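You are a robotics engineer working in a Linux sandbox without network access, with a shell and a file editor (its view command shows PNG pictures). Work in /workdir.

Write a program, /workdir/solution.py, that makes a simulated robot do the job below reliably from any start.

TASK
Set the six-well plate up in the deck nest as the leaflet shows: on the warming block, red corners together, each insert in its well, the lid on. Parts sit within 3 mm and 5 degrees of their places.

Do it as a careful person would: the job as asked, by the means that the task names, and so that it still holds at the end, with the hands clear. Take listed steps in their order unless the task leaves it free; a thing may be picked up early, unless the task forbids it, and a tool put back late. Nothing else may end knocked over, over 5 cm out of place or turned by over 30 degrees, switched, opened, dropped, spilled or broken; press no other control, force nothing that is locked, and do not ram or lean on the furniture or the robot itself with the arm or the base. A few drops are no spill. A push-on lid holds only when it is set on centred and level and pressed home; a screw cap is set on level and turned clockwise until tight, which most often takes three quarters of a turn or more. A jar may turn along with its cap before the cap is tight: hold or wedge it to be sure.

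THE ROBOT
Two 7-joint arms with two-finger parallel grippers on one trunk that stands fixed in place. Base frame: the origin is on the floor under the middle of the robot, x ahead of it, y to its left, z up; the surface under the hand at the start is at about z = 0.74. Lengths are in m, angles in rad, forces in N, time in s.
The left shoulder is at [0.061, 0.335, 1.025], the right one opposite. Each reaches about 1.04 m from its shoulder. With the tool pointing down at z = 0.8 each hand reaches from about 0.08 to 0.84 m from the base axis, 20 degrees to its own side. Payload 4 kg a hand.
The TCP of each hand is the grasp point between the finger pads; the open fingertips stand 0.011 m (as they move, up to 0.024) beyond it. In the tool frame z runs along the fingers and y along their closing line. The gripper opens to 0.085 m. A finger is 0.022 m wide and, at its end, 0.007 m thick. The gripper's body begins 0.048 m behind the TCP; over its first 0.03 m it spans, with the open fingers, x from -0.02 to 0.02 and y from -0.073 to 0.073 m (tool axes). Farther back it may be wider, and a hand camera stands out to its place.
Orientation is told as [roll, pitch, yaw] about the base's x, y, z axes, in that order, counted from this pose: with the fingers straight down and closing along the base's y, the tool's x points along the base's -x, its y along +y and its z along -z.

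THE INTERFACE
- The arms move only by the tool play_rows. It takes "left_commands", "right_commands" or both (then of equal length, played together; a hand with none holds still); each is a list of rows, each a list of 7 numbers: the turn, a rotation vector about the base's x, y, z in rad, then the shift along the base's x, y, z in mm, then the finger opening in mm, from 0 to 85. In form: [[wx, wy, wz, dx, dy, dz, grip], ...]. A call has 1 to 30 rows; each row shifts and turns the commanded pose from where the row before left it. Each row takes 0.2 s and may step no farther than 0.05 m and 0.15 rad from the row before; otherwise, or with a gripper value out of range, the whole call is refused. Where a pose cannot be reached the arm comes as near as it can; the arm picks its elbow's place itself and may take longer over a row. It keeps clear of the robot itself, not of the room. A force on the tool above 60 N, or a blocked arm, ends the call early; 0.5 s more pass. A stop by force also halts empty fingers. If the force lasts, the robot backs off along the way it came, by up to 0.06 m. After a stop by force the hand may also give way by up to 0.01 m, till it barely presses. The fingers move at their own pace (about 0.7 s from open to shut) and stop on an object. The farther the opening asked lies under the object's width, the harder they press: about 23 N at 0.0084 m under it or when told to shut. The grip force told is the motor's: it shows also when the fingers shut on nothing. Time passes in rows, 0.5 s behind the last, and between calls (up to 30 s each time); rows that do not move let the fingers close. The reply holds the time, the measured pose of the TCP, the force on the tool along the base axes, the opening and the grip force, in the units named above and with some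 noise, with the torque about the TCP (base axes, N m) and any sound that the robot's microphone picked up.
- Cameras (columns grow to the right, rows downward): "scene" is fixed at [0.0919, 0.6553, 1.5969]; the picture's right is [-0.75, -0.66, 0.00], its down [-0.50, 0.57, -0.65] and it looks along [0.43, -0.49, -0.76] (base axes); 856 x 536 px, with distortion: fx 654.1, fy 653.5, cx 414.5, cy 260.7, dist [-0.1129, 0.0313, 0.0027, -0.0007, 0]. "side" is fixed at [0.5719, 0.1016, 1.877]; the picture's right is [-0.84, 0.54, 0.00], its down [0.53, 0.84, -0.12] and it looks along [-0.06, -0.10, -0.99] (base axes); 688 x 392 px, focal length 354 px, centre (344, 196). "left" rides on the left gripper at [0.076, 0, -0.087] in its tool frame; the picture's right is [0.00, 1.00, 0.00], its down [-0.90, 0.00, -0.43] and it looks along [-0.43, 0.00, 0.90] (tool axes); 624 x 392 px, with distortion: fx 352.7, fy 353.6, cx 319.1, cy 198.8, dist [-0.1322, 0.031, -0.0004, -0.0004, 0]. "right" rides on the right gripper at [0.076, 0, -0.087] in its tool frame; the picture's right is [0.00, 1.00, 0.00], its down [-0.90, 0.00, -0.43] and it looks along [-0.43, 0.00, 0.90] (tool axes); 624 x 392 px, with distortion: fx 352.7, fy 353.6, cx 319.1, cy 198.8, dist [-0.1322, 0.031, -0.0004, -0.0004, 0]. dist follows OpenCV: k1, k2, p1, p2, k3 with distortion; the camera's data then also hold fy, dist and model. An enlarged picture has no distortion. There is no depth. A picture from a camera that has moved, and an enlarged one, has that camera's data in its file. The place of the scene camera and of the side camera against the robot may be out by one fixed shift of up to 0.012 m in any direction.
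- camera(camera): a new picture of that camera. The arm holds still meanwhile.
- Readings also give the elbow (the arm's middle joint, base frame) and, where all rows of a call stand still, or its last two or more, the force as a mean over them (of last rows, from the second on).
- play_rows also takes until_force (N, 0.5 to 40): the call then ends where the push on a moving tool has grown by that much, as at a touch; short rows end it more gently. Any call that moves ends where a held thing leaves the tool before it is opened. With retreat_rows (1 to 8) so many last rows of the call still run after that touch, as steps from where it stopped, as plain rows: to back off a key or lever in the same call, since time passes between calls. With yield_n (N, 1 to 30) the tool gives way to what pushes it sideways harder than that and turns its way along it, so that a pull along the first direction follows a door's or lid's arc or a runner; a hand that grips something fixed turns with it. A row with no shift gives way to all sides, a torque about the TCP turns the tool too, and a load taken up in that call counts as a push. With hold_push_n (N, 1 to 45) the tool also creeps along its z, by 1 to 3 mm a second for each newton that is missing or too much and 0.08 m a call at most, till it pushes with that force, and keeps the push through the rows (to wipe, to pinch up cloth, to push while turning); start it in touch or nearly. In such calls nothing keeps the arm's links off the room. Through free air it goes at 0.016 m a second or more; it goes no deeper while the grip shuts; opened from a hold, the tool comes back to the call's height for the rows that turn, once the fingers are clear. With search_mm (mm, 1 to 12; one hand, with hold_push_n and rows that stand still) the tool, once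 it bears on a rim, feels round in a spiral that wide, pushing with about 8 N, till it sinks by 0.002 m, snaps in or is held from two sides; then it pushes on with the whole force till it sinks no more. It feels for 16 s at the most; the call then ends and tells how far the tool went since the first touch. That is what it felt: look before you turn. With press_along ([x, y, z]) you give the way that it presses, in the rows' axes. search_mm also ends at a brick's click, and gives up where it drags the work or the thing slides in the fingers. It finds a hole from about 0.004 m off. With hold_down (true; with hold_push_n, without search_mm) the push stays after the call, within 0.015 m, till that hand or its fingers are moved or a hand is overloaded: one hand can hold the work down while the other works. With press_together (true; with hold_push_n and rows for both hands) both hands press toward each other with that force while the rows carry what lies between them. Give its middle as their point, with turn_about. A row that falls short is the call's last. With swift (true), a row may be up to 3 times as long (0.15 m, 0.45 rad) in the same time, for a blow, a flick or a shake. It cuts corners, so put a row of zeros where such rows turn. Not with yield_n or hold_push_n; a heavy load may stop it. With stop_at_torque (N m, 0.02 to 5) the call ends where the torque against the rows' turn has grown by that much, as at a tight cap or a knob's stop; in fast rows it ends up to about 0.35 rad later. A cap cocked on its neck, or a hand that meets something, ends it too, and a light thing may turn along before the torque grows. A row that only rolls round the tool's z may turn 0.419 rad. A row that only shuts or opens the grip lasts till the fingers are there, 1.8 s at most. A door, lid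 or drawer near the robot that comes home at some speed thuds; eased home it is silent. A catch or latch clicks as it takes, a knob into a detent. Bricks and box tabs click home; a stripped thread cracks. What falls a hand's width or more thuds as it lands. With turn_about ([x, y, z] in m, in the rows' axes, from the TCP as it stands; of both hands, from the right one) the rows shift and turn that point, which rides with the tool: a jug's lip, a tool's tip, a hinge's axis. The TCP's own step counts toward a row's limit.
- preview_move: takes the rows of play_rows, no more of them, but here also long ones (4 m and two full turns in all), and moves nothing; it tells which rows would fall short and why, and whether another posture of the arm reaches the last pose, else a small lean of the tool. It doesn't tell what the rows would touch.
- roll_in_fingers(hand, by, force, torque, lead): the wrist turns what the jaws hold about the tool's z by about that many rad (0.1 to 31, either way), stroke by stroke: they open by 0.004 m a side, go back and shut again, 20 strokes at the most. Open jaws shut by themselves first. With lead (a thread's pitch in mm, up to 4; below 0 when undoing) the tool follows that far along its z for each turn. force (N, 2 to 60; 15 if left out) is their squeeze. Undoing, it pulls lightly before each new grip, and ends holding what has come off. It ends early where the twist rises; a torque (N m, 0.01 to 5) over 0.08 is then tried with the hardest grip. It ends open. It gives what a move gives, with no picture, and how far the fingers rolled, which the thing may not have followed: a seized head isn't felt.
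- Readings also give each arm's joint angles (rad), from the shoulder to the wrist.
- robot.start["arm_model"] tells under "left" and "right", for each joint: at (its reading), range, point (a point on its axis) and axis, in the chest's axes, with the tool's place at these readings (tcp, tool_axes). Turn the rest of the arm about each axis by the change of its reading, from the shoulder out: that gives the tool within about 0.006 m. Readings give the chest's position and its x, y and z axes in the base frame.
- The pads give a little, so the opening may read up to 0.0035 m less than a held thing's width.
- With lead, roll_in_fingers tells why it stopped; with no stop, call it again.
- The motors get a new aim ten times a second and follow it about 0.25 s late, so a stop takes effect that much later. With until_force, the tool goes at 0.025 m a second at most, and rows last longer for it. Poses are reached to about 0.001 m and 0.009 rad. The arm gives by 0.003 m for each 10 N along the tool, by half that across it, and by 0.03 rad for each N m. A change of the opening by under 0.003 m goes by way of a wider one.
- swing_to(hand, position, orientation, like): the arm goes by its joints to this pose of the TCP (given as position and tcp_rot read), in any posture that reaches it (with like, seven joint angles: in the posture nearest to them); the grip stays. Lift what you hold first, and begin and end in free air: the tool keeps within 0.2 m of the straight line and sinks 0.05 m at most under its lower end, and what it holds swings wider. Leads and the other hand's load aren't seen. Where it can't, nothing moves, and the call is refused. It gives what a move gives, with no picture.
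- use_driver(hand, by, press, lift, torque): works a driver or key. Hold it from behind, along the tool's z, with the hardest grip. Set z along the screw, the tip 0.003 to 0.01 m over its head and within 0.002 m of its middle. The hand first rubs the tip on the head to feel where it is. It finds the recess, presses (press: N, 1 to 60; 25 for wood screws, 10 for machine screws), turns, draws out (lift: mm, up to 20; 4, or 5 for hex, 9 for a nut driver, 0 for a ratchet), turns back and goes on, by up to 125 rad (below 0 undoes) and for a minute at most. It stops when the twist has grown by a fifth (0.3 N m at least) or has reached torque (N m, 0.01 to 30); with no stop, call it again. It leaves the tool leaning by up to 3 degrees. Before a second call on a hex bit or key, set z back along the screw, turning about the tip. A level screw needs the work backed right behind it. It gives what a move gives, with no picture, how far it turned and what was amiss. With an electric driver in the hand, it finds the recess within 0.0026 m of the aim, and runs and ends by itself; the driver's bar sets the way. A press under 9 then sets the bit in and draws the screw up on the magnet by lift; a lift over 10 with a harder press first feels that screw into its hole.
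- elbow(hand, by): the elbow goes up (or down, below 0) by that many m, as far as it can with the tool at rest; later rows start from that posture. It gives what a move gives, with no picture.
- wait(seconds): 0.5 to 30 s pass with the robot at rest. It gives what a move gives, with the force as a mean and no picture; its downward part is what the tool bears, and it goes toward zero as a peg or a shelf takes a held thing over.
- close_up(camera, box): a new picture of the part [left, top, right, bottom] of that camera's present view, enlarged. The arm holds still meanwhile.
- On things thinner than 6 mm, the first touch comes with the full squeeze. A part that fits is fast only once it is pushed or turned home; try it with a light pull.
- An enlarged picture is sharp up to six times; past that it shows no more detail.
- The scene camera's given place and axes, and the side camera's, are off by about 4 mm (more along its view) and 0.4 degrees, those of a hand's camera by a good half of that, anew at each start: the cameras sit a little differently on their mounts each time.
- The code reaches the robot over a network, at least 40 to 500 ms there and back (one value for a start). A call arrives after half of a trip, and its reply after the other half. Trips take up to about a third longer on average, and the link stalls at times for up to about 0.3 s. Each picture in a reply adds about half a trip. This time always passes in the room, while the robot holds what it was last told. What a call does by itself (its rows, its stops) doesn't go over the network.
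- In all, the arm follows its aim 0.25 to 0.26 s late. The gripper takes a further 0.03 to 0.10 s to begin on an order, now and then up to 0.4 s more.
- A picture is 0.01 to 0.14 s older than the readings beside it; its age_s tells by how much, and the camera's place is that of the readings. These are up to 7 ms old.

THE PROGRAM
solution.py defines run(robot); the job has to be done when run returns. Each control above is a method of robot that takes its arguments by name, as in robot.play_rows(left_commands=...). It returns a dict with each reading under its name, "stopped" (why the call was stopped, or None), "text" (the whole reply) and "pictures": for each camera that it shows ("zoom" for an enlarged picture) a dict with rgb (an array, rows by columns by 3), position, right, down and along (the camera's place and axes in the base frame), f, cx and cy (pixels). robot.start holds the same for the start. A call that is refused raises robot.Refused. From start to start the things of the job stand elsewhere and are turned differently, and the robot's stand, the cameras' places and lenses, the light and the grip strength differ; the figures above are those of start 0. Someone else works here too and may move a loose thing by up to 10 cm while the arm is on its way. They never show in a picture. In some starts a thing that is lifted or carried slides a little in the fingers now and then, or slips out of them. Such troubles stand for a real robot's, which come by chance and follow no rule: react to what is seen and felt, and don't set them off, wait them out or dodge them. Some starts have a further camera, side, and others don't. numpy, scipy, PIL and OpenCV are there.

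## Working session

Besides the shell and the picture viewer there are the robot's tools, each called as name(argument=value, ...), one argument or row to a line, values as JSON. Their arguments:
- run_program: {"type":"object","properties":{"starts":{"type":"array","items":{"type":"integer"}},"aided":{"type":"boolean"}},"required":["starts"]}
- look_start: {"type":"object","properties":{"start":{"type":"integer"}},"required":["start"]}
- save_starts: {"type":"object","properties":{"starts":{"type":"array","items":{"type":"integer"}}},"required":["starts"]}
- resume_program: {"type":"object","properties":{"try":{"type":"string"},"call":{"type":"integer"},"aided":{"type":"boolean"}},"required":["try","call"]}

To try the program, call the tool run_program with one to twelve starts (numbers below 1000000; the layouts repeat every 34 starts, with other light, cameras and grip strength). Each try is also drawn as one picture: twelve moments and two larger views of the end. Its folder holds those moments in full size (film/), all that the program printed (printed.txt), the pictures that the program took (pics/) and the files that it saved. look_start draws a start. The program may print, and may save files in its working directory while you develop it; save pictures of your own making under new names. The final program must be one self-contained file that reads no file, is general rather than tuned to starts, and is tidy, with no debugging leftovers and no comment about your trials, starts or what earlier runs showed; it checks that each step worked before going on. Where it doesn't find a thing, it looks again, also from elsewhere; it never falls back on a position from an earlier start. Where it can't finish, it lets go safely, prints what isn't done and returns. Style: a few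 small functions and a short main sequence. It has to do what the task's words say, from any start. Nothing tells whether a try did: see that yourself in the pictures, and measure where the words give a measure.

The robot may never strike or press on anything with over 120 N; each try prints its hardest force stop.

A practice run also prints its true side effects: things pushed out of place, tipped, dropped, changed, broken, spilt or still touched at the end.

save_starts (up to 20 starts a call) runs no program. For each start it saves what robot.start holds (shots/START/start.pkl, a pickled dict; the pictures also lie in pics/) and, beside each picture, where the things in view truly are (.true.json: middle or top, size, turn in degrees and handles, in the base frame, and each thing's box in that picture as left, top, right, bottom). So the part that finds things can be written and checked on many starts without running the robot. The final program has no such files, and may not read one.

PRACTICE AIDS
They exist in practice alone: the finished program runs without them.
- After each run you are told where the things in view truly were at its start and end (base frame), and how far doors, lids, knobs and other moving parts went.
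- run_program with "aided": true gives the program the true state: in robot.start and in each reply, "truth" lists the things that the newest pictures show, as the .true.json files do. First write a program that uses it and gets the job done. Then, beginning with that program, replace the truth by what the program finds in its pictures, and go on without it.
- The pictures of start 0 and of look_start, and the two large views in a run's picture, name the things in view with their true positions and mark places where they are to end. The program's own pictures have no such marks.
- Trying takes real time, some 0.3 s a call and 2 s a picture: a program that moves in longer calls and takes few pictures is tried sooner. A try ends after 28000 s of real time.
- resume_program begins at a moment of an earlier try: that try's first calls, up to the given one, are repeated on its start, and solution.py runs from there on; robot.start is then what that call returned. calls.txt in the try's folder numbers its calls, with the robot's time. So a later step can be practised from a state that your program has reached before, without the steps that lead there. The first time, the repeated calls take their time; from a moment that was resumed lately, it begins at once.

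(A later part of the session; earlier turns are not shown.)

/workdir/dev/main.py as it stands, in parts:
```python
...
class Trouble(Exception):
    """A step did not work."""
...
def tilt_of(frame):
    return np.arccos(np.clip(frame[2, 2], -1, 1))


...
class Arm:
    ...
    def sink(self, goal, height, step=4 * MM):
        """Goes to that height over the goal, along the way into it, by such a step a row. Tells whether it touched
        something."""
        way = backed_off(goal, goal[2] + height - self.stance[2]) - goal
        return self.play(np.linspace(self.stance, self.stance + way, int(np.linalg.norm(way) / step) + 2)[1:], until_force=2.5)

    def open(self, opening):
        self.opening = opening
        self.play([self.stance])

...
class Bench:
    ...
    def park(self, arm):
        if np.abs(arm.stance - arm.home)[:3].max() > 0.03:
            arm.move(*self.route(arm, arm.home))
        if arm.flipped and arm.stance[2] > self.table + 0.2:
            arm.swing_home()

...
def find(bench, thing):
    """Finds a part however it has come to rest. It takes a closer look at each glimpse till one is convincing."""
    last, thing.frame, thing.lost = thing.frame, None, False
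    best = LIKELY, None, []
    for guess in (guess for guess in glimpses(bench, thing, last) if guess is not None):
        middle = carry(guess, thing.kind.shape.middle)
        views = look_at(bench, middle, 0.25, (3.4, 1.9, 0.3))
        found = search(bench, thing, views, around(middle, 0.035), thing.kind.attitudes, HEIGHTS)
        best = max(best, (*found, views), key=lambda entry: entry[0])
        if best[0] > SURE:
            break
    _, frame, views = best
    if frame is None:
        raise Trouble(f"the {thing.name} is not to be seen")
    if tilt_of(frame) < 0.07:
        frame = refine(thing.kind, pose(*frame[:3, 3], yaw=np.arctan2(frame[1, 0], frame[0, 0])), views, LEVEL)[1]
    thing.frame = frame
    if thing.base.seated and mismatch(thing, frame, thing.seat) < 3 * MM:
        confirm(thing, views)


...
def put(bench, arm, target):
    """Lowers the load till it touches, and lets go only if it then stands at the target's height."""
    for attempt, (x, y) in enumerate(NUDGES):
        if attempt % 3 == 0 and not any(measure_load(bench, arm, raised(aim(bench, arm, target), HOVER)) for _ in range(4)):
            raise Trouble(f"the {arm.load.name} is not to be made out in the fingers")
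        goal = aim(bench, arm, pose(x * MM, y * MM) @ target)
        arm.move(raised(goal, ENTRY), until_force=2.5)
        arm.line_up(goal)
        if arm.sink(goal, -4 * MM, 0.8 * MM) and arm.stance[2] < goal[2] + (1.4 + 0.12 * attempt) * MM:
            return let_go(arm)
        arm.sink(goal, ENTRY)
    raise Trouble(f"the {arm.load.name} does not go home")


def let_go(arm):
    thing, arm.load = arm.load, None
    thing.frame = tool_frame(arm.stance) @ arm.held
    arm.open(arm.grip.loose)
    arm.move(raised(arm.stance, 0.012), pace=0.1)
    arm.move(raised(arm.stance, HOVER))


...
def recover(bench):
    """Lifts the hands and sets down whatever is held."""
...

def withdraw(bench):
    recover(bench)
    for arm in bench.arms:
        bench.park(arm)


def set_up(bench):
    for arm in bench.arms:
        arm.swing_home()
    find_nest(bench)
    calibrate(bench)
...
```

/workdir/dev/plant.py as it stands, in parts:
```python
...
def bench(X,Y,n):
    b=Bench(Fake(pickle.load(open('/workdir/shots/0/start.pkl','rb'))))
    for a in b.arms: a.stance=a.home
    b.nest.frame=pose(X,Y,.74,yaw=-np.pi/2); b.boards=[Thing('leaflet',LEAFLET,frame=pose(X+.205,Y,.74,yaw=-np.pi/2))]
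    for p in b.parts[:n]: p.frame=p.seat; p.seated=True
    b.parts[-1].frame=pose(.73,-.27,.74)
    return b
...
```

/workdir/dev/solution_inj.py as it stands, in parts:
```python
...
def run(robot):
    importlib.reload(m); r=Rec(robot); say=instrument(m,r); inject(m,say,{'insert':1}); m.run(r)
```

```bash
cd /workdir/dev && sed -i 's/if arm.sink(goal, -4 \* MM, 0.8 \* MM) and/if arm.sink(goal, -9 * MM, 0.8 * MM) and/' main.py && grep -n "arm.sink(goal, -9" main.py && sed "s/{'insert':1}/{'block':1,'plate':1,'lid':1},0.55/" solution_inj.py > ../solution.py && cat ../solution.py
```

```text
1030:        if arm.sink(goal, -9 * MM, 0.8 * MM) and arm.stance[2] < goal[2] + (1.4 + 0.12 * attempt) * MM:
import sys; sys.path.insert(0,'/workdir/dev')
from wrap import *
import importlib, main as m
def run(robot):
    importlib.reload(m); r=Rec(robot); say=instrument(m,r); inject(m,say,{'block':1,'plate':1,'lid':1},0.55); m.run(r)
```

run_program(
  starts=[35,37,40],
  aided=true,
)

```text
start 35: the program ran to its end; ended at 999 s after 411 calls; force stops 0; side effects: none; picture: runs/021_start35/film.png
truly, at the start (base frame, m): warming block middle [0.422, 0.089, 0.745], turned -73.0 degrees; six-well plate middle [0.587, 0.204, 0.75], turned 56.0 degrees; blue well insert middle [0.669, -0.004, 0.753], turned 17.0 degrees; yellow well insert middle [0.378, -0.249, 0.753], turned 53.0 degrees; green well insert middle [0.421, -0.047, 0.753], turned 169.0 degrees; green well insert middle [0.441, -0.112, 0.753], turned -123.0 degrees; blue well insert middle [0.553, -0.187, 0.753], turned 42.0 degrees; yellow well insert middle [0.338, -0.341, 0.753], turned -63.0 degrees; deep lid middle [0.772, -0.299, 0.764], turned -162.0 degrees; cracked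 shelf middle [0.574, -0.567, 0.757], turned -178.0 degrees
truly, at the end (base frame, m): warming block middle [0.56, -0.03, 0.791], turned -90.0 degrees; six-well plate middle [0.56, -0.03, 0.806], turned -90.0 degrees; blue well insert middle [0.581, 0.01, 0.814], turned 20.0 degrees; yellow well insert middle [0.541, -0.069, 0.814], turned 13.0 degrees; green well insert middle [0.579, -0.069, 0.814], turned -98.0 degrees; green well insert middle [0.542, 0.008, 0.814], turned 152.0 degrees; blue well insert middle [0.541, -0.03, 0.814], turned -11.0 degrees; yellow well insert middle [0.58, -0.03, 0.814], turned 29.0 degrees; deep lid middle [0.56, -0.03, 0.826], turned -90.0 degrees; cracked shelf middle [0.574, -0.567, 0.757], turned -178.0 degrees; shelf middle [0.525, -0.771, 0.882], turned -90.0 degrees; new shelf middle [0.525, -0.771, 0.847], turned -90.0 degrees; shelf middle [0.525, -0.771, 0.812], turned -90.0 degrees; shelf middle [0.525, -0.771, 0.777], turned -90.0 degrees
76 Trying again: the warming block slipped out of the fingers.
125 Trying again: the plate is no longer where it was.
156 Trying again: the plate slipped out of the fingers.
366 Trying again: the lid slipped out of the fingers.
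411 The plate is set up.

start 37: the program ran to its end; ended at 1209 s after 451 calls; force stops 0; side effects: none; picture: runs/021_start37/film.png
truly, at the start (base frame, m): warming block middle [0.493, 0.252, 0.745], turned -156.0 degrees; six-well plate middle [0.687, 0.096, 0.75], turned 90.0 degrees; blue well insert middle [0.77, -0.267, 0.753], turned -73.0 degrees; yellow well insert middle [0.502, -0.355, 0.753], turned -134.0 degrees; green well insert middle [0.491, -0.238, 0.753], turned 61.0 degrees; green well insert middle [0.421, 0.013, 0.753], turned -165.0 degrees; blue well insert middle [0.58, -0.152, 0.753], turned -167.0 degrees; yellow well insert middle [0.341, -0.067, 0.753], turned -147.0 degrees; deep lid middle [0.676, -0.115, 0.764], turned -81.0 degrees; leaflet middle [0.859, 0.052, 0.873], turned -91.0 degrees
truly, at the end (base frame, m): warming block middle [0.56, 0.07, 0.791], turned -90.0 degrees; six-well plate middle [0.561, 0.071, 0.806], turned -90.0 degrees; blue well insert middle [0.54, 0.07, 0.814], turned 130.0 degrees; yellow well insert middle [0.58, 0.072, 0.814], turned -141.0 degrees; green well insert middle [0.541, 0.109, 0.814], turned 99.0 degrees; green well insert middle [0.581, 0.031, 0.814], turned 108.0 degrees; blue well insert middle [0.58, 0.11, 0.814], turned -168.0 degrees; yellow well insert middle [0.541, 0.032, 0.814], turned -141.0 degrees; deep lid middle [0.56, 0.07, 0.826], turned -90.0 degrees; shelf middle [0.525, -0.671, 0.882], turned -90.0 degrees; new shelf middle [0.525, -0.671, 0.847], turned -90.0 degrees; cracked shelf middle [0.574, -0.467, 0.757], turned -178.0 degrees; shelf middle [0.525, -0.671, 0.812], turned -90.0 degrees; shelf middle [0.525, -0.671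, 0.777], turned -90.0 degrees
75 Trying again: the warming block slipped out of the fingers.
145 Trying again: the plate slipped out of the fingers.
231 Trying again: the blue insert slipped out of the fingers.
406 Trying again: the lid slipped out of the fingers.
451 The plate is set up.

start 40: the program ran to its end; ended at 2559 s after 816 calls; force stops 0; side effects: none; picture: runs/021_start40/film.png
truly, at the start (base frame, m): warming block middle [0.317, 0.273, 0.745], turned 117.0 degrees; six-well plate middle [0.488, 0.339, 0.75], turned 64.0 degrees; blue well insert middle [0.403, -0.048, 0.753], turned 89.0 degrees; yellow well insert middle [0.665, 0.002, 0.753], turned 35.0 degrees; green well insert middle [0.615, -0.133, 0.753], turned -24.0 degrees; green well insert middle [0.471, -0.072, 0.753], turned -140.0 degrees; blue well insert middle [0.441, -0.227, 0.753], turned 147.0 degrees; yellow well insert middle [0.676, 0.16, 0.753], turned -56.0 degrees; deep lid middle [0.648, -0.271, 0.764], turned -114.0 degrees; cracked shelf middle [0.574, -0.467, 0.757], turned -178.0 degrees
truly, at the end (base frame, m): warming block middle [0.56, 0.07, 0.791], turned 90.0 degrees; six-well plate middle [0.488, 0.268, 0.75], turned -179.0 degrees; blue well insert middle [0.403, -0.048, 0.753], turned 89.0 degrees; yellow well insert middle [0.665, 0.002, 0.753], turned 35.0 degrees; green well insert middle [0.615, -0.133, 0.753], turned -24.0 degrees; green well insert middle [0.471, -0.072, 0.753], turned -140.0 degrees; blue well insert middle [0.441, -0.227, 0.753], turned 147.0 degrees; yellow well insert middle [0.676, 0.16, 0.753], turned -56.0 degrees; deep lid middle [0.648, -0.271, 0.764], turned -114.0 degrees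; shelf middle [0.525, -0.671, 0.882], turned -90.0 degrees; new shelf middle [0.525, -0.671, 0.847], turned -90.0 degrees; cracked shelf middle [0.574, -0.467, 0.757], turned -178.0 degrees; shelf middle [0.525, -0.671, 0.812], turned -90.0 degrees; shelf middle [0.525, -0.671, 0.777], turned -90.0 degrees
72 Trying again: the warming block slipped out of the fingers.
134 Trying again: the plate slipped out of the fingers.
201 Trying again: the plate is not to be seen.
256 Trying again: the plate is not to be seen.
311 Trying again: the plate is not to be seen.
366 Trying again: the plate is not to be seen.
421 Trying again: the plate is not to be seen.
476 Trying again: the plate is not to be seen.
531 Trying again: the plate is not to be seen.
586 Trying again: the plate is not to be seen.
641 Trying again: the plate is not to be seen.
696 Trying again: the plate is not to be seen.
760 Trying again: the plate is not to be seen.
815 Trying again: the plate is not to be seen.
816 Not in place: plate, blue insert, blue insert, yellow insert, yellow insert, green insert, green insert, lid
```

```bash
cd /workdir/dev; python lg.py 021 s | cut -c1-170 | head -90; grep -n "PLAN plate" ../runs/021_start40/log.txt | cut -c1-200
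```

```text
== 021_start35 blocked {}
[75 45] DROPPED warming block [548.1 -40.1 869.9   0.2   0.0 -89.8]
[76 45] PRINT Trying again: the warming block slipped out of the fingers.
[87 52]   search 3 1 1 0.23 0.0 None 
[87 130]   search 3 13 10 0.82 0.82 (547.1,-23.1,797.0 y96.4 t10.0) err[-0.0 -0.2 -0.3] t11
[96 148]   search 3 13 10 0.85 0.85 (547.0,-22.8,797.4 y96.4 t10.3) err[-0.2  0.1  0.1] t11
[96 148] found warming block (547.0,-22.8,797.4 y96.4 t10.3) err[-0.2  0.1  0.1] t11
[125 152] PRINT Trying again: the plate is no longer where it was.
[136 155]   search 3 1 1 0.71 0.71 (600.8,264.7,740.1 y54.9 t0.7) err[-0.2 -0.2  0.0] t0
[145 178]   search 3 13 10 0.78 0.78 (600.5,264.7,739.7 y55.0 t0.2) err[-0.5 -0.3 -0.4] t0
[145 178] found plate (600.5,264.7,739.7 y55.0 t0.0) err[-0.5 -0.3 -0.4] t0
[155 179] DROPPED plate [559.7  42.0 864.7  -0.1  -0.3 223.5]
[156 179] PRINT Trying again: the plate slipped out of the fingers.
[167 183]   search 3 1 1 0.7 0.7 (500.6,97.5,745.2 y-177.9 t7.2) err[ 0.5 -0.3  0.0] t7
[176 211]   search 3 13 10 0.72 0.72 (500.4,97.7,745.0 y-177.9 t7.0) err[ 0.3 -0.1 -0.2] t7
[176 211] found plate (500.4,97.7,745.0 y-177.9 t7.0) err[ 0.3 -0.1 -0.2] t7
[365 262] DROPPED lid [549.4 -41.0 921.6   8.3   0.3 -89.9]
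[366 262] PRINT Trying again: the lid slipped out of the fingers.
[376 264]   search 3 1 1 0 0.0 None 
[376 354]   search 3 13 10 0.59 0.59 (542.4,-39.4,817.6 y-82.6 t17.5) err[-0.5 -0.5  0.3] t17
[385 378]   search 3 13 10 0.59 0.59 (542.5,-39.2,817.1 y-82.5 t17.7) err[-0.5 -0.3 -0.1] t17
[385 378] found lid (542.5,-39.2,817.1 y-82.5 t17.7) err[-0.5 -0.3 -0.1] t17
[411 390] PRINT The plate is set up.
== 021_start37 blocked {'warming': [12.9], 'lid': [14.5]}
[74 44] DROPPED warming block [547.0  79.8 871.1   0.3  -0.1 270.2]
[75 44] PRINT Trying again: the warming block slipped out of the fingers.
[87 51]   search 3 1 1 0.45 0.34 (710.3,97.5,741.6 y86.0 t17.1) err[163.9  15.8 -59.8] t0
[96 70]   search 3 13 10 0.26 0.0 None 
[96 147]   search 3 13 10 0.77 0.77 (544.8,82.0,800.8 y89.8 t0.0) err[-0.2  0.0 -0.4] t0
[106 165]   search 3 13 10 0.82 0.82 (545.2,82.1,801.2 y89.6 t0.4) err[ 0.1  0.1 -0.0] t0
[106 165] found warming block (545.1,82.1,801.1 y89.6 t0.0) err[ 0.1  0.1 -0.1] t0
[144 169] DROPPED plate [607.1  87.5 863.7   0.2   0.1 193.2]
[145 169] PRINT Trying again: the plate slipped out of the fingers.
[156 174]   search 3 1 1 0.81 0.81 (693.4,72.0,742.7 y170.0 t3.6) err[ 0.1  0.0 -1.4] t4
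[165 202]   search 3 13 10 0.82 0.82 (693.1,71.8,743.9 y170.0 t3.6) err[-0.3 -0.1 -0.2] t4
[165 203] found plate (693.9,71.9,744.1 y169.8 t0.0) err[-0.1 -0.1  0.0] t4
plate[182 208]   load 0.71 shift 3.6 [-0.3  0.2 -4.3] gap 80.6 err[-0.5 -0.4 -0.5] t4  t4.4)
[231 232] PRINT Trying again: the blue insert slipped out of the fingers.
[242 254]   search 3 4 1 0.6 0.6 (726.0,-183.7,752.1 y-65.8 t73.1) err[-0.0 -0.3 -0.2] t73
[251 278]   search 3 4 10 0.64 0.64 (726.2,-183.6,752.8 y-108.7 t73.5) err[ 0.1 -0.3  0.4] t73
[251 278] found blue insert (726.2,-183.6,752.8 y-108.7 t73.5) err[ 0.1 -0.3  0.4] t73
[251 280] PLAN blue insert (726.2,-183.6,752.8 y-108.7 t73.5 RELAY
[277 304]   search 3 4 1 0.71 0.71 (536.5,-80.3,739.5 y-14.1 t0.5) err[ 0.4 -0.3 -0.6] t0
[286 327]   search 3 4 10 0.79 0.79 (536.4,-80.4,740.2 y0.9 t0.2) err[ 0.4 -0.3  0.1] t0
[286 327] found blue insert (536.4,-80.3,740.2 y0.7 t0.0) err[ 0.4 -0.3  0.1] t0
[406 362] DROPPED lid [654.9 -84.0 919.9   0.1  -0.2 -81.7]
[406 362] PRINT Trying again: the lid slipped out of the fingers.
[416 364]   search 3 1 1 0.48 0.48 (677.3,-116.3,741.1 y99.5 t1.5) err[-0.2  0.1  1.0] t0
[425 383]   search 3 13 10 0.51 0.51 (678.1,-115.6,740.0 y99.6 t0.2) err[ 0.2  0.3 -0.1] t0
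[425 383] found lid (678.2,-115.7,740.1 y99.6 t0.0) err[ 0.2  0.3 -0.1] t0
[451 390] PRINT The plate is set up.
== 021_start40 blocked {}
[71 45] DROPPED warming block [511.5 109.8 859.5   0.1   0.0 274.4]
[72 45] PRINT Trying again: the warming block slipped out of the fingers.
[84 52]   search 3 1 1 0.82 0.82 (452.3,123.1,744.7 y-88.9 t6.4) err[-0.2  0.1 -0.5] t6
[93 71]   search 3 13 10 0.82 0.82 (452.3,123.1,744.6 y-88.9 t6.4) err[-0.3  0.1 -0.6] t6
[93 71] found warming block (452.3,123.1,744.6 y-88.9 t6.4) err[-0.3  0.1 -0.6] t6
[133 75] DROPPED plate [531.2 151.5 860.7   0.4   0.1 213.0]
[134 75] PRINT Trying again: the plate slipped out of the fingers.
[145 79]   search 3 1 1 0 0.0 None 
[145 187]   search 3 13 10 0.26 0.0 None 
[165 201]   search 6 1 1 0 0.0 None 
[165 299]   search 6 13 10 0.3 0.0 None 
[191 313]   search 8 1 1 0 0.0 None 
[191 402]   search 8 13 10 0.38 0.38 (554.3,52.6,844.2 y-89.9 t10.6) err[  64.5 -215.5  103.9] t180
[201 432]   search 3 13 10 0.24 0.0 None 
[201 432] PRINT Trying again: the plate is not to be seen.
[220 446]   search 6 1 1 0 0.0 None 
[220 536]   search 6 13 10 0.31 0.0 None 
[246 550]   search 8 1 1 0 0.0 None 
[246 639]   search 8 13 10 0.38 0.38 (543.1,49.5,853.0 y-90.5 t10.2) err[  54.3 -216.9  112.7] t180
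[256 661]   search 3 13 10 0.29 0.0 None 
[256 661] PRINT Trying again: the plate is not to be seen.
[275 673]   search 6 1 1 0 0.0 None 
[275 750]   search 6 13 10 0.27 0.0 None 
[301 764]   search 8 1 1 0 0.0 None 
[301 853]   search 8 13 10 0.36 0.36 (543.1,49.0,850.5 y-90.7 t18.2) err[  52.6 -217.1  109.9] t180
[311 877]   search 3 13 10 0.28 0.0 None 
[311 877] PRINT Trying again: the plate is not to be seen.
[330 892]   search 6 1 1 0 0.0 None 
[330 985]   search 6 13 10 0.26 0.0 None 
[356 997]   search 8 1 1 0 0.0 None 
[356 1078]   search 8 13 10 0.36 0.36 (555.9,52.5,842.8 y-89.7 t12.8) err[  65.7 -215.6  102.5] t180
[366 1105]   search 3 13 10 0.25 0.0 None 
[366 1105] PRINT Trying again: the plate is not to be seen.
[385 1118]   search 6 1 1 0 0.0 None 
[385 1193]   search 6 13 10 0.29 0.0 None 
[411 1206]   search 8 1 1 0 0.0 None 
[411 1295]   search 8 13 10 0.35 0.34 (558.9,62.1,814.1 y-90.9 t17.9) err[  68.2 -204.6   73.5] t180
[421 1324]   search 3 13 10 0.23 0.0 None 
29:[122 74] PLAN plate (488.3,338.8,739.9 y63.9 t0.0) left cost 0.33 0.0 80.5 [488.3 338.8 760.1  -0.0  -0.0  63.9] -> (559.9,70.2,795.9 y-90.0 t0.0)
```

```bash
cd /workdir/dev && python - <<'EOF'
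s=open('main.py').read()
def sub(a,b,n=1):
    global s
    assert s.count(a)==n,(s.count(a),a)
    s=s.replace(a,b)
sub('''    if frame is None:
        raise Trouble(f"the {thing.name} is not to be seen")
    if tilt_of(frame) < 0.07:''','''    if frame is None:
        bench.doubt += 0.35
        raise Trouble(f"the {thing.name} is not to be seen")
    if tilt_of(frame) < 0.045:''')
sub('''def withdraw(bench):
    recover(bench)
    for arm in bench.arms:
        bench.park(arm)
''','''def withdraw(bench):
    """Leaves the hands empty and clear. A load that can go nowhere else is lowered where it is."""
    with suppress(Trouble):
        recover(bench)
    for arm in bench.arms:
        if arm.load:
            arm.sink(arm.stance, bench.table - arm.stance[2])
            let_go(arm)
        bench.park(arm)
''')
open('main.py','w').write(s)
EOF
python -c "import main" && cp main.py ../solution.py
```

```text
(no output)
```

run_program(
  starts=[34,38,42,43,45,47],
)

```text
start 34: the program ran to its end; ended at 850 s after 429 calls; force stops 0; side effects: none; picture: runs/022_start34/film.png
truly, at the start (base frame, m): warming block middle [0.42, 0.334, 0.745], turned -82.0 degrees; six-well plate middle [0.604, 0.407, 0.75], turned -43.0 degrees; blue well insert middle [0.513, -0.095, 0.753], turned 131.0 degrees; yellow well insert middle [0.452, 0.092, 0.753], turned -159.0 degrees; green well insert middle [0.439, -0.26, 0.753], turned -6.0 degrees; green well insert middle [0.664, 0.03, 0.753], turned -92.0 degrees; blue well insert middle [0.439, 0.019, 0.753], turned -2.0 degrees; yellow well insert middle [0.571, -0.003, 0.753], turned 128.0 degrees; deep lid middle [0.668, -0.249, 0.764], turned 59.0 degrees; cracked shelf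 middle [0.574, -0.417, 0.757], turned -178.0 degrees
truly, at the end (base frame, m): warming block middle [0.56, 0.12, 0.791], turned 90.0 degrees; six-well plate middle [0.559, 0.12, 0.806], turned -90.0 degrees; blue well insert middle [0.538, 0.119, 0.814], turned 129.0 degrees; yellow well insert middle [0.579, 0.12, 0.814], turned -156.0 degrees; green well insert middle [0.54, 0.159, 0.814], turned -56.0 degrees; green well insert middle [0.579, 0.079, 0.814], turned -34.0 degrees; blue well insert middle [0.579, 0.16, 0.814], turned 0.0 degrees; yellow well insert middle [0.54, 0.08, 0.814], turned 119.0 degrees; deep lid middle [0.559, 0.119, 0.826], turned 90.0 degrees; shelf middle [0.525, -0.621, 0.882], turned -90.0 degrees; new shelf middle [0.525, -0.621, 0.847], turned -90.0 degrees; shelf middle [0.525, -0.621, 0.812], turned -90.0 degrees; shelf middle [0.525, -0.621, 0.777], turned -90.0 degrees; cracked shelf middle [0.574, -0.417, 0.757], turned -178.0 degrees
Trying again: the warming block does not go home.
The plate is set up.

start 38: the program ran to its end; ended at 914 s after 384 calls; force stops 0; side effects: none; picture: runs/022_start38/film.png
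truly, at the start (base frame, m): warming block middle [0.445, 0.129, 0.745], turned -97.0 degrees; six-well plate middle [0.613, 0.399, 0.75], turned 77.0 degrees; blue well insert middle [0.506, -0.305, 0.753], turned -99.0 degrees; yellow well insert middle [0.613, -0.116, 0.753], turned -163.0 degrees; green well insert middle [0.484, -0.249, 0.753], turned -179.0 degrees; green well insert middle [0.574, -0.22, 0.753], turned 85.0 degrees; blue well insert middle [0.629, -0.045, 0.753], turned -34.0 degrees; yellow well insert middle [0.724, -0.051, 0.753], turned 139.0 degrees; deep lid middle [0.791, -0.229, 0.764], turned 156.0 degrees; cracked shelf middle [0.674, -0.467, 0.757], turned -178.0 degrees
truly, at the end (base frame, m): warming block middle [0.66, 0.07, 0.791], turned -90.0 degrees; six-well plate middle [0.66, 0.07, 0.806], turned -90.0 degrees; blue well insert middle [0.679, 0.109, 0.814], turned -82.0 degrees; yellow well insert middle [0.678, 0.07, 0.814], turned -135.0 degrees; green well insert middle [0.641, 0.11, 0.814], turned -130.0 degrees; green well insert middle [0.68, 0.03, 0.814], turned 134.0 degrees; blue well insert middle [0.64, 0.068, 0.814], turned -72.0 degrees; yellow well insert middle [0.641, 0.031, 0.814], turned 135.0 degrees; deep lid middle [0.66, 0.07, 0.826], turned -90.0 degrees; shelf middle [0.625, -0.671, 0.882], turned -90.0 degrees; new shelf middle [0.625, -0.671, 0.847], turned -90.0 degrees; shelf middle [0.625, -0.671, 0.812], turned -90.0 degrees; cracked shelf middle [0.674, -0.467, 0.757], turned -178.0 degrees; shelf middle [0.625, -0.671, 0.777], turned -90.0 degrees
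Trying again: the green insert is no longer where it was.
The plate is set up.

start 42: the program ran to its end; ended at 742 s after 341 calls; force stops 0; side effects: none; picture: runs/022_start42/film.png
truly, at the start (base frame, m): warming block middle [0.568, 0.38, 0.745], turned 109.0 degrees; six-well plate middle [0.436, 0.117, 0.75], turned -140.0 degrees; blue well insert middle [0.656, -0.232, 0.753], turned 121.0 degrees; yellow well insert middle [0.71, -0.161, 0.753], turned 5.0 degrees; green well insert middle [0.592, -0.118, 0.753], turned -23.0 degrees; green well insert middle [0.499, -0.026, 0.753], turned 147.0 degrees; blue well insert middle [0.682, 0.204, 0.753], turned -58.0 degrees; yellow well insert middle [0.593, 0.203, 0.753], turned -98.0 degrees; deep lid middle [0.492, -0.296, 0.764], turned 148.0 degrees; leaflet middle [0.878, 0.162, 0.873], turned -91.0 degrees; cracked shelf middle [0.624, -0.467, 0.757], turned -178.0 degrees
truly, at the end (base frame, m): warming block middle [0.61, 0.07, 0.791], turned 90.0 degrees; six-well plate middle [0.61, 0.07, 0.806], turned -90.0 degrees; blue well insert middle [0.628, 0.109, 0.814], turned 120.0 degrees; yellow well insert middle [0.59, 0.031, 0.814], turned -9.0 degrees; green well insert middle [0.59, 0.109, 0.814], turned 13.0 degrees; green well insert middle [0.63, 0.031, 0.814], turned 38.0 degrees; blue well insert middle [0.589, 0.07, 0.814], turned -95.0 degrees; yellow well insert middle [0.63, 0.07, 0.814], turned 89.0 degrees; deep lid middle [0.609, 0.07, 0.826], turned 90.0 degrees; shelf middle [0.575, -0.671, 0.882], turned -90.0 degrees; new shelf middle [0.575, -0.671, 0.847], turned -90.0 degrees; shelf middle [0.575, -0.671, 0.812], turned -90.0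 degrees; cracked shelf middle [0.624, -0.467, 0.757], turned -178.0 degrees; shelf middle [0.575, -0.671, 0.777], turned -90.0 degrees
Trying again: the yellow insert slipped out of the fingers.
The plate is set up.

start 43: the program ran to its end; ended at 621 s after 309 calls; force stops 0; side effects: none; picture: runs/022_start43/film.png
truly, at the start (base frame, m): warming block middle [0.518, 0.354, 0.745], turned 109.0 degrees; six-well plate middle [0.693, 0.334, 0.75], turned 64.0 degrees; blue well insert middle [0.684, 0.015, 0.753], turned -128.0 degrees; yellow well insert middle [0.35, -0.125, 0.753], turned -30.0 degrees; green well insert middle [0.402, 0.098, 0.753], turned 95.0 degrees; green well insert middle [0.459, -0.129, 0.753], turned 38.0 degrees; blue well insert middle [0.475, -0.226, 0.753], turned 89.0 degrees; yellow well insert middle [0.466, 0.131, 0.753], turned -74.0 degrees; deep lid middle [0.585, -0.235, 0.764], turned 163.0 degrees; cracked shelf middle [0.574, -0.517, 0.757], turned -178.0 degrees
truly, at the end (base frame, m): warming block middle [0.561, 0.02, 0.791], turned 90.0 degrees; six-well plate middle [0.561, 0.02, 0.806], turned -90.0 degrees; blue well insert middle [0.581, 0.059, 0.814], turned -133.0 degrees; yellow well insert middle [0.541, -0.02, 0.814], turned -24.0 degrees; green well insert middle [0.58, -0.021, 0.814], turned -40.0 degrees; green well insert middle [0.541, 0.059, 0.814], turned 48.0 degrees; blue well insert middle [0.542, 0.019, 0.814], turned 6.0 degrees; yellow well insert middle [0.58, 0.019, 0.814], turned -114.0 degrees; deep lid middle [0.56, 0.02, 0.826], turned 90.0 degrees; shelf middle [0.525, -0.721, 0.882], turned -90.0 degrees; cracked shelf middle [0.574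, -0.517, 0.757], turned -178.0 degrees; new shelf middle [0.525, -0.721, 0.847], turned -90.0 degrees; shelf middle [0.525, -0.721, 0.812], turned -90.0 degrees; shelf middle [0.525, -0.721, 0.777], turned -90.0 degrees
The plate is set up.

start 45: the program ran to its end; ended at 774 s after 343 calls; force stops 0; side effects: none; picture: runs/022_start45/film.png
truly, at the start (base frame, m): warming block middle [0.526, 0.345, 0.745], turned 52.0 degrees; six-well plate middle [0.697, 0.299, 0.75], turned 7.0 degrees; blue well insert middle [0.753, -0.011, 0.753], turned -78.0 degrees; yellow well insert middle [0.607, -0.249, 0.753], turned -159.0 degrees; green well insert middle [0.531, -0.34, 0.753], turned -135.0 degrees; green well insert middle [0.666, -0.333, 0.753], turned -150.0 degrees; blue well insert middle [0.373, -0.222, 0.753], turned -61.0 degrees; yellow well insert middle [0.494, 0.153, 0.753], turned -125.0 degrees; deep lid middle [0.416, -0.003, 0.764], turned 128.0 degrees
truly, at the end (base frame, m): warming block middle [0.611, 0.021, 0.791], turned 90.0 degrees; six-well plate middle [0.61, 0.02, 0.806], turned -90.0 degrees; blue well insert middle [0.591, 0.02, 0.814], turned -112.0 degrees; yellow well insert middle [0.63, 0.02, 0.814], turned -164.0 degrees; green well insert middle [0.629, -0.018, 0.814], turned -100.0 degrees; green well insert middle [0.59, 0.059, 0.814], turned -134.0 degrees; blue well insert middle [0.63, 0.059, 0.814], turned -55.0 degrees; yellow well insert middle [0.59, -0.019, 0.814], turned -140.0 degrees; deep lid middle [0.61, 0.019, 0.826], turned 90.0 degrees; shelf middle [0.575, -0.721, 0.882], turned -90.0 degrees; cracked shelf middle [0.624, -0.517, 0.757], turned -178.0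 degrees; new shelf middle [0.575, -0.721, 0.847], turned -90.0 degrees; shelf middle [0.575, -0.721, 0.812], turned -90.0 degrees; shelf middle [0.575, -0.721, 0.777], turned -90.0 degrees
Trying again: the plate is no longer where it was.
The plate is set up.

start 47: the program ran to its end; ended at 642 s after 340 calls; force stops 0; side effects: none; picture: runs/022_start47/film.png
truly, at the start (base frame, m): warming block middle [0.413, 0.221, 0.745], turned -38.0 degrees; six-well plate middle [0.603, 0.205, 0.75], turned -64.0 degrees; blue well insert middle [0.494, -0.276, 0.753], turned -144.0 degrees; yellow well insert middle [0.609, -0.202, 0.753], turned -39.0 degrees; green well insert middle [0.403, -0.145, 0.753], turned 45.0 degrees; green well insert middle [0.594, -0.358, 0.753], turned -57.0 degrees; blue well insert middle [0.507, -0.182, 0.753], turned -117.0 degrees; yellow well insert middle [0.465, -0.038, 0.753], turned -60.0 degrees; deep lid middle [0.718, -0.352, 0.764], turned 48.0 degrees; leaflet middle [0.864, -0.03, 0.873], turned -90.0 degrees
truly, at the end (base frame, m): warming block middle [0.56, -0.031, 0.791], turned -90.0 degrees; six-well plate middle [0.56, -0.03, 0.806], turned -90.0 degrees; blue well insert middle [0.541, -0.029, 0.814], turned 178.0 degrees; yellow well insert middle [0.542, -0.069, 0.814], turned -82.0 degrees; green well insert middle [0.542, 0.009, 0.814], turned -130.0 degrees; green well insert middle [0.58, -0.07, 0.814], turned 138.0 degrees; blue well insert middle [0.579, 0.009, 0.814], turned -123.0 degrees; yellow well insert middle [0.579, -0.031, 0.814], turned -111.0 degrees; deep lid middle [0.561, -0.03, 0.826], turned 90.0 degrees; cracked shelf middle [0.574, -0.567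, 0.757], turned -178.0 degrees; shelf middle [0.525, -0.771, 0.882], turned -90.0 degrees; new shelf middle [0.525, -0.771, 0.847], turned -90.0 degrees; shelf middle [0.525, -0.771, 0.812], turned -90.0 degrees; shelf middle [0.525, -0.771, 0.777], turned -90.0 degrees
The plate is set up.
```

```bash
cd /workdir/runs/022_start34 && ls . && ls pics | wc -l && sed -n 62,160p calls.txt | cut -c1-200
```

```text
calls.txt
film
film.png
pics
printed.txt
solution.py
156
62 135.3 s play_rows
63 166.2 s play_rows
64 167.4 s wait
65 167.7 s camera
66 168.9 s play_rows
67 169.9 s play_rows
68 172.6 s play_rows
69 174.4 s play_rows
70 176.5 s play_rows
71 180.2 s play_rows
72 181.4 s wait
73 181.7 s camera
74 182.9 s play_rows
75 184.1 s wait
76 184.3 s camera
77 187.2 s play_rows
78 188.1 s play_rows
79 189.0 s play_rows
80 191.2 s play_rows
81 192.3 s play_rows
82 193.2 s play_rows
83 196.5 s play_rows
84 197.6 s play_rows
85 198.6 s play_rows
86 201.3 s play_rows
87 202.4 s play_rows
88 203.8 s play_rows
89 205.0 s wait
90 205.2 s camera
91 206.5 s play_rows
92 207.7 s wait
93 207.9 s camera
94 210.8 s play_rows
95 211.9 s play_rows
96 212.8 s play_rows
97 213.7 s play_rows
98 214.7 s play_rows
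99 218.7 s play_rows
100 220.2 s play_rows
101 221.1 s play_rows
102 222.0 s play_rows
103 222.9 s play_rows
104 225.6 s play_rows
105 226.7 s play_rows
106 227.7 s play_rows
107 231.0 s play_rows
108 232.1 s play_rows
109 233.5 s play_rows
110 234.7 s wait
111 234.9 s camera
112 236.3 s play_rows
113 237.5 s wait
114 237.7 s camera
115 240.4 s play_rows
116 241.3 s play_rows
117 243.9 s play_rows
118 245.0 s play_rows
119 246.0 s play_rows
120 247.1 s play_rows
121 250.0 s play_rows
122 251.1 s play_rows
123 252.0 s play_rows
124 252.9 s play_rows
125 255.9 s play_rows
126 257.0 s play_rows
127 258.4 s play_rows
128 259.6 s wait
129 259.8 s camera
130 261.0 s play_rows
131 262.2 s wait
132 262.4 s camera
133 265.1 s play_rows
134 266.1 s play_rows
135 267.0 s play_rows
136 268.0 s play_rows
137 268.9 s play_rows
138 271.6 s play_rows
139 272.7 s play_rows
140 274.4 s play_rows
141 282.2 s play_rows
142 287.3 s play_rows
143 293.7 s play_rows
144 294.9 s play_rows
145 296.6 s play_rows
146 297.7 s play_rows
147 304.4 s play_rows
148 308.6 s play_rows
149 309.8 s wait
150 310.0 s camera
151 314.8 s play_rows
152 315.9 s wait
153 316.1 s camera
154 323.1 s play_rows
155 325.0 s play_rows
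156 326.2 s wait
157 326.4 s camera
158 332.9 s play_rows
159 334.1 s wait
160 334.3 s camera
```

```bash
cd /workdir/dev && cp main.py main_v4.py && cp solution_wrap.py ../solution.py && cat ../runs/022_start34/printed.txt
```

```text
Trying again: the warming block does not go home.
The plate is set up.
```

run_program(
  starts=[34,48,49,50,51,52],
  aided=true,
)

```text
start 34: the program ran to its end; ended at 651 s after 345 calls; force stops 0; side effects: none; picture: runs/023_start34/film.png
truly, at the start (base frame, m): warming block middle [0.42, 0.334, 0.745], turned -82.0 degrees; six-well plate middle [0.604, 0.407, 0.75], turned -43.0 degrees; blue well insert middle [0.513, -0.095, 0.753], turned 131.0 degrees; yellow well insert middle [0.452, 0.092, 0.753], turned -159.0 degrees; green well insert middle [0.439, -0.26, 0.753], turned -6.0 degrees; green well insert middle [0.664, 0.03, 0.753], turned -92.0 degrees; blue well insert middle [0.439, 0.019, 0.753], turned -2.0 degrees; yellow well insert middle [0.571, -0.003, 0.753], turned 128.0 degrees; deep lid middle [0.668, -0.249, 0.764], turned 59.0 degrees; cracked shelf middle [0.574, -0.417, 0.757], turned -178.0 degrees
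truly, at the end (base frame, m): warming block middle [0.56, 0.12, 0.791], turned -90.0 degrees; six-well plate middle [0.56, 0.12, 0.806], turned -90.0 degrees; blue well insert middle [0.541, 0.12, 0.814], turned 141.0 degrees; yellow well insert middle [0.581, 0.12, 0.814], turned 159.0 degrees; green well insert middle [0.541, 0.16, 0.814], turned 35.0 degrees; green well insert middle [0.579, 0.08, 0.814], turned -128.0 degrees; blue well insert middle [0.58, 0.159, 0.814], turned 1.0 degrees; yellow well insert middle [0.539, 0.081, 0.814], turned 124.0 degrees; deep lid middle [0.561, 0.119, 0.826], turned 90.0 degrees; shelf middle [0.525, -0.621, 0.882], turned -90.0 degrees; new shelf middle [0.525, -0.621, 0.847], turned -90.0 degrees; shelf middle [0.525, -0.621, 0.812], turned -90.0 degrees; shelf middle [0.525, -0.621, 0.777], turned -90.0 degrees; cracked shelf middle [0.574, -0.417, 0.757], turned -178.0 degrees
345 The plate is set up.

start 48: the program ran to its end; ended at 754 s after 382 calls; force stops 0; side effects: none; picture: runs/023_start48/film.png
truly, at the start (base frame, m): warming block middle [0.528, 0.175, 0.745], turned 12.0 degrees; six-well plate middle [0.709, 0.202, 0.75], turned 27.0 degrees; blue well insert middle [0.483, 0.02, 0.753], turned -158.0 degrees; yellow well insert middle [0.724, 0.073, 0.753], turned 109.0 degrees; green well insert middle [0.449, -0.42, 0.753], turned -84.0 degrees; green well insert middle [0.729, -0.146, 0.753], turned -113.0 degrees; blue well insert middle [0.401, -0.041, 0.753], turned 85.0 degrees; yellow well insert middle [0.617, -0.216, 0.753], turned -107.0 degrees; deep lid middle [0.738, -0.297, 0.764], turned -86.0 degrees
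truly, at the end (base frame, m): warming block middle [0.61, -0.03, 0.791], turned 90.0 degrees; six-well plate middle [0.609, -0.03, 0.806], turned -90.0 degrees; blue well insert middle [0.629, 0.01, 0.814], turned -164.0 degrees; yellow well insert middle [0.591, -0.07, 0.814], turned 120.0 degrees; green well insert middle [0.59, 0.01, 0.814], turned -135.0 degrees; green well insert middle [0.629, -0.068, 0.814], turned 155.0 degrees; blue well insert middle [0.59, -0.031, 0.814], turned 45.0 degrees; yellow well insert middle [0.63, -0.03, 0.814], turned -121.0 degrees; deep lid middle [0.609, -0.03, 0.826], turned -90.0 degrees; cracked shelf middle [0.624, -0.567, 0.757], turned -178.0 degrees; shelf middle [0.575, -0.771, 0.882], turned -90.0 degrees; new shelf middle [0.575, -0.771, 0.847], turned -90.0 degrees; shelf middle [0.575, -0.771, 0.812], turned -90.0 degrees; shelf middle [0.575, -0.771, 0.777], turned -90.0 degrees
315 Trying again: the lid slipped out of the fingers.
382 The plate is set up.

start 49: the program ran to its end; ended at 648 s after 341 calls; force stops 0; side effects: none; picture: runs/023_start49/film.png
truly, at the start (base frame, m): warming block middle [0.338, 0.254, 0.745], turned -28.0 degrees; six-well plate middle [0.541, 0.322, 0.75], turned -41.0 degrees; blue well insert middle [0.65, -0.122, 0.753], turned 138.0 degrees; yellow well insert middle [0.378, -0.327, 0.753], turned 12.0 degrees; green well insert middle [0.682, 0.085, 0.753], turned -64.0 degrees; green well insert middle [0.384, -0.019, 0.753], turned -147.0 degrees; blue well insert middle [0.577, -0.097, 0.753], turned 37.0 degrees; yellow well insert middle [0.412, 0.087, 0.753], turned -37.0 degrees; deep lid middle [0.617, -0.257, 0.764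], turned 70.0 degrees; cracked shelf middle [0.574, -0.467, 0.757], turned -178.0 degrees; leaflet middle [0.853, 0.052, 0.873], turned -91.0 degrees
truly, at the end (base frame, m): warming block middle [0.559, 0.07, 0.791], turned -90.0 degrees; six-well plate middle [0.56, 0.07, 0.806], turned -90.0 degrees; blue well insert middle [0.54, 0.07, 0.814], turned 79.0 degrees; yellow well insert middle [0.539, 0.031, 0.814], turned -41.0 degrees; green well insert middle [0.58, 0.03, 0.814], turned -18.0 degrees; green well insert middle [0.541, 0.108, 0.814], turned -99.0 degrees; blue well insert middle [0.578, 0.109, 0.814], turned 40.0 degrees; yellow well insert middle [0.579, 0.07, 0.814], turned -138.0 degrees; deep lid middle [0.56, 0.07, 0.826], turned 90.0 degrees; shelf middle [0.525, -0.671, 0.882], turned -90.0 degrees; new shelf middle [0.525, -0.671, 0.847], turned -90.0 degrees; cracked shelf middle [0.574, -0.467, 0.757], turned -178.0 degrees; shelf middle [0.525, -0.671, 0.812], turned -90.0 degrees; shelf middle [0.525, -0.671, 0.777], turned -90.0 degrees
111 Trying again: the plate is no longer where it was.
341 The plate is set up.

start 50: the program ran to its end; ended at 678 s after 302 calls; force stops 0; side effects: none; picture: runs/023_start50/film.png
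truly, at the start (base frame, m): warming block middle [0.38, 0.175, 0.745], turned -145.0 degrees; six-well plate middle [0.617, 0.185, 0.75], turned -65.0 degrees; blue well insert middle [0.716, -0.05, 0.753], turned 134.0 degrees; yellow well insert middle [0.62, -0.192, 0.753], turned -62.0 degrees; green well insert middle [0.413, -0.038, 0.753], turned -117.0 degrees; green well insert middle [0.314, -0.251, 0.753], turned -66.0 degrees; blue well insert middle [0.544, -0.297, 0.753], turned -144.0 degrees; yellow well insert middle [0.364, -0.163, 0.753], turned 27.0 degrees; deep lid middle [0.68, -0.356, 0.764], turned -119.0 degrees; cracked shelf middle [0.574, -0.567, 0.757], turned -178.0 degrees; shelf middle [0.525, -0.771, 0.882], turned -90.0 degrees; new shelf middle [0.525, -0.771, 0.847], turned -90.0 degrees; shelf middle [0.525, -0.771, 0.812], turned -90.0 degrees
truly, at the end (base frame, m): warming block middle [0.56, -0.03, 0.791], turned -90.0 degrees; six-well plate middle [0.559, -0.03, 0.806], turned -90.0 degrees; blue well insert middle [0.579, 0.008, 0.814], turned 140.0 degrees; yellow well insert middle [0.54, -0.071, 0.814], turned -64.0 degrees; green well insert middle [0.579, -0.07, 0.814], turned -64.0 degrees; green well insert middle [0.541, 0.009, 0.814], turned -9.0 degrees; blue well insert middle [0.538, -0.03, 0.814], turned 161.0 degrees; yellow well insert middle [0.579, -0.032, 0.814], turned 31.0 degrees; deep lid middle [0.56, -0.031, 0.826], turned -90.0 degrees; cracked shelf middle [0.574, -0.567, 0.757], turned -178.0 degrees; shelf middle [0.525, -0.771, 0.882], turned -90.0 degrees; new shelf middle [0.525, -0.771, 0.847], turned -90.0 degrees; shelf middle [0.525, -0.771, 0.812], turned -90.0 degrees; shelf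 middle [0.525, -0.771, 0.777], turned -90.0 degrees
302 The plate is set up.

start 51: the program ran to its end; ended at 827 s after 389 calls; force stops 0; side effects: none; picture: runs/023_start51/film.png
truly, at the start (base frame, m): warming block middle [0.532, 0.298, 0.745], turned -170.0 degrees; six-well plate middle [0.7, 0.303, 0.75], turned -106.0 degrees; blue well insert middle [0.565, -0.019, 0.753], turned -112.0 degrees; yellow well insert middle [0.792, -0.038, 0.753], turned 76.0 degrees; green well insert middle [0.645, -0.074, 0.753], turned 155.0 degrees; green well insert middle [0.483, 0.035, 0.753], turned -58.0 degrees; blue well insert middle [0.806, -0.145, 0.753], turned 104.0 degrees; yellow well insert middle [0.512, -0.102, 0.753], turned 23.0 degrees; deep lid middle [0.703, -0.271, 0.764], turned -171.0 degrees
truly, at the end (base frame, m): warming block middle [0.661, 0.121, 0.791], turned -90.0 degrees; six-well plate middle [0.659, 0.12, 0.806], turned -90.0 degrees; blue well insert middle [0.679, 0.16, 0.814], turned -64.0 degrees; yellow well insert middle [0.679, 0.121, 0.814], turned 46.0 degrees; green well insert middle [0.64, 0.159, 0.814], turned -117.0 degrees; green well insert middle [0.678, 0.08, 0.814], turned 28.0 degrees; blue well insert middle [0.641, 0.12, 0.814], turned 90.0 degrees; yellow well insert middle [0.64, 0.081, 0.814], turned -31.0 degrees; deep lid middle [0.659, 0.12, 0.826], turned -90.0 degrees; shelf middle [0.625, -0.621, 0.882], turned -90.0 degrees; new shelf middle [0.625, -0.621, 0.847], turned -90.0 degrees; shelf middle [0.625, -0.621, 0.812], turned -90.0 degrees; shelf middle [0.625, -0.621, 0.777], turned -90.0 degrees; cracked shelf middle [0.674, -0.417, 0.757], turned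 -178.0 degrees
116 Trying again: the blue insert is no longer where it was.
389 The plate is set up.

start 52: the program ran to its end; ended at 628 s after 305 calls; force stops 0; side effects: none; picture: runs/023_start52/film.png
truly, at the start (base frame, m): warming block middle [0.435, 0.204, 0.745], turned 116.0 degrees; six-well plate middle [0.638, 0.353, 0.75], turned 56.0 degrees; blue well insert middle [0.553, -0.124, 0.753], turned -66.0 degrees; yellow well insert middle [0.346, -0.093, 0.753], turned -121.0 degrees; green well insert middle [0.725, 0.006, 0.753], turned -82.0 degrees; green well insert middle [0.482, -0.311, 0.753], turned -107.0 degrees; blue well insert middle [0.726, 0.171, 0.753], turned -49.0 degrees; yellow well insert middle [0.711, -0.055, 0.753], turned 158.0 degrees; deep lid middle [0.737, -0.263, 0.764], turned 106.0 degrees
truly, at the end (base frame, m): warming block middle [0.61, 0.071, 0.791], turned 90.0 degrees; six-well plate middle [0.61, 0.071, 0.806], turned -90.0 degrees; blue well insert middle [0.591, 0.069, 0.814], turned -32.0 degrees; yellow well insert middle [0.591, 0.033, 0.814], turned -107.0 degrees; green well insert middle [0.63, 0.031, 0.814], turned -126.0 degrees; green well insert middle [0.591, 0.111, 0.814], turned 154.0 degrees; blue well insert middle [0.629, 0.11, 0.814], turned -44.0 degrees; yellow well insert middle [0.631, 0.07, 0.814], turned 10.0 degrees; deep lid middle [0.61, 0.071, 0.826], turned 90.0 degrees; shelf middle [0.575, -0.671, 0.882], turned -90.0 degrees; new shelf middle [0.575, -0.671, 0.847], turned -90.0 degrees; shelf middle [0.575, -0.671, 0.812], turned -90.0 degrees; cracked shelf middle [0.624, -0.467, 0.757], turned -178.0 degrees; shelf middle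 [0.575, -0.671, 0.777], turned -90.0 degrees
305 The plate is set up.
```

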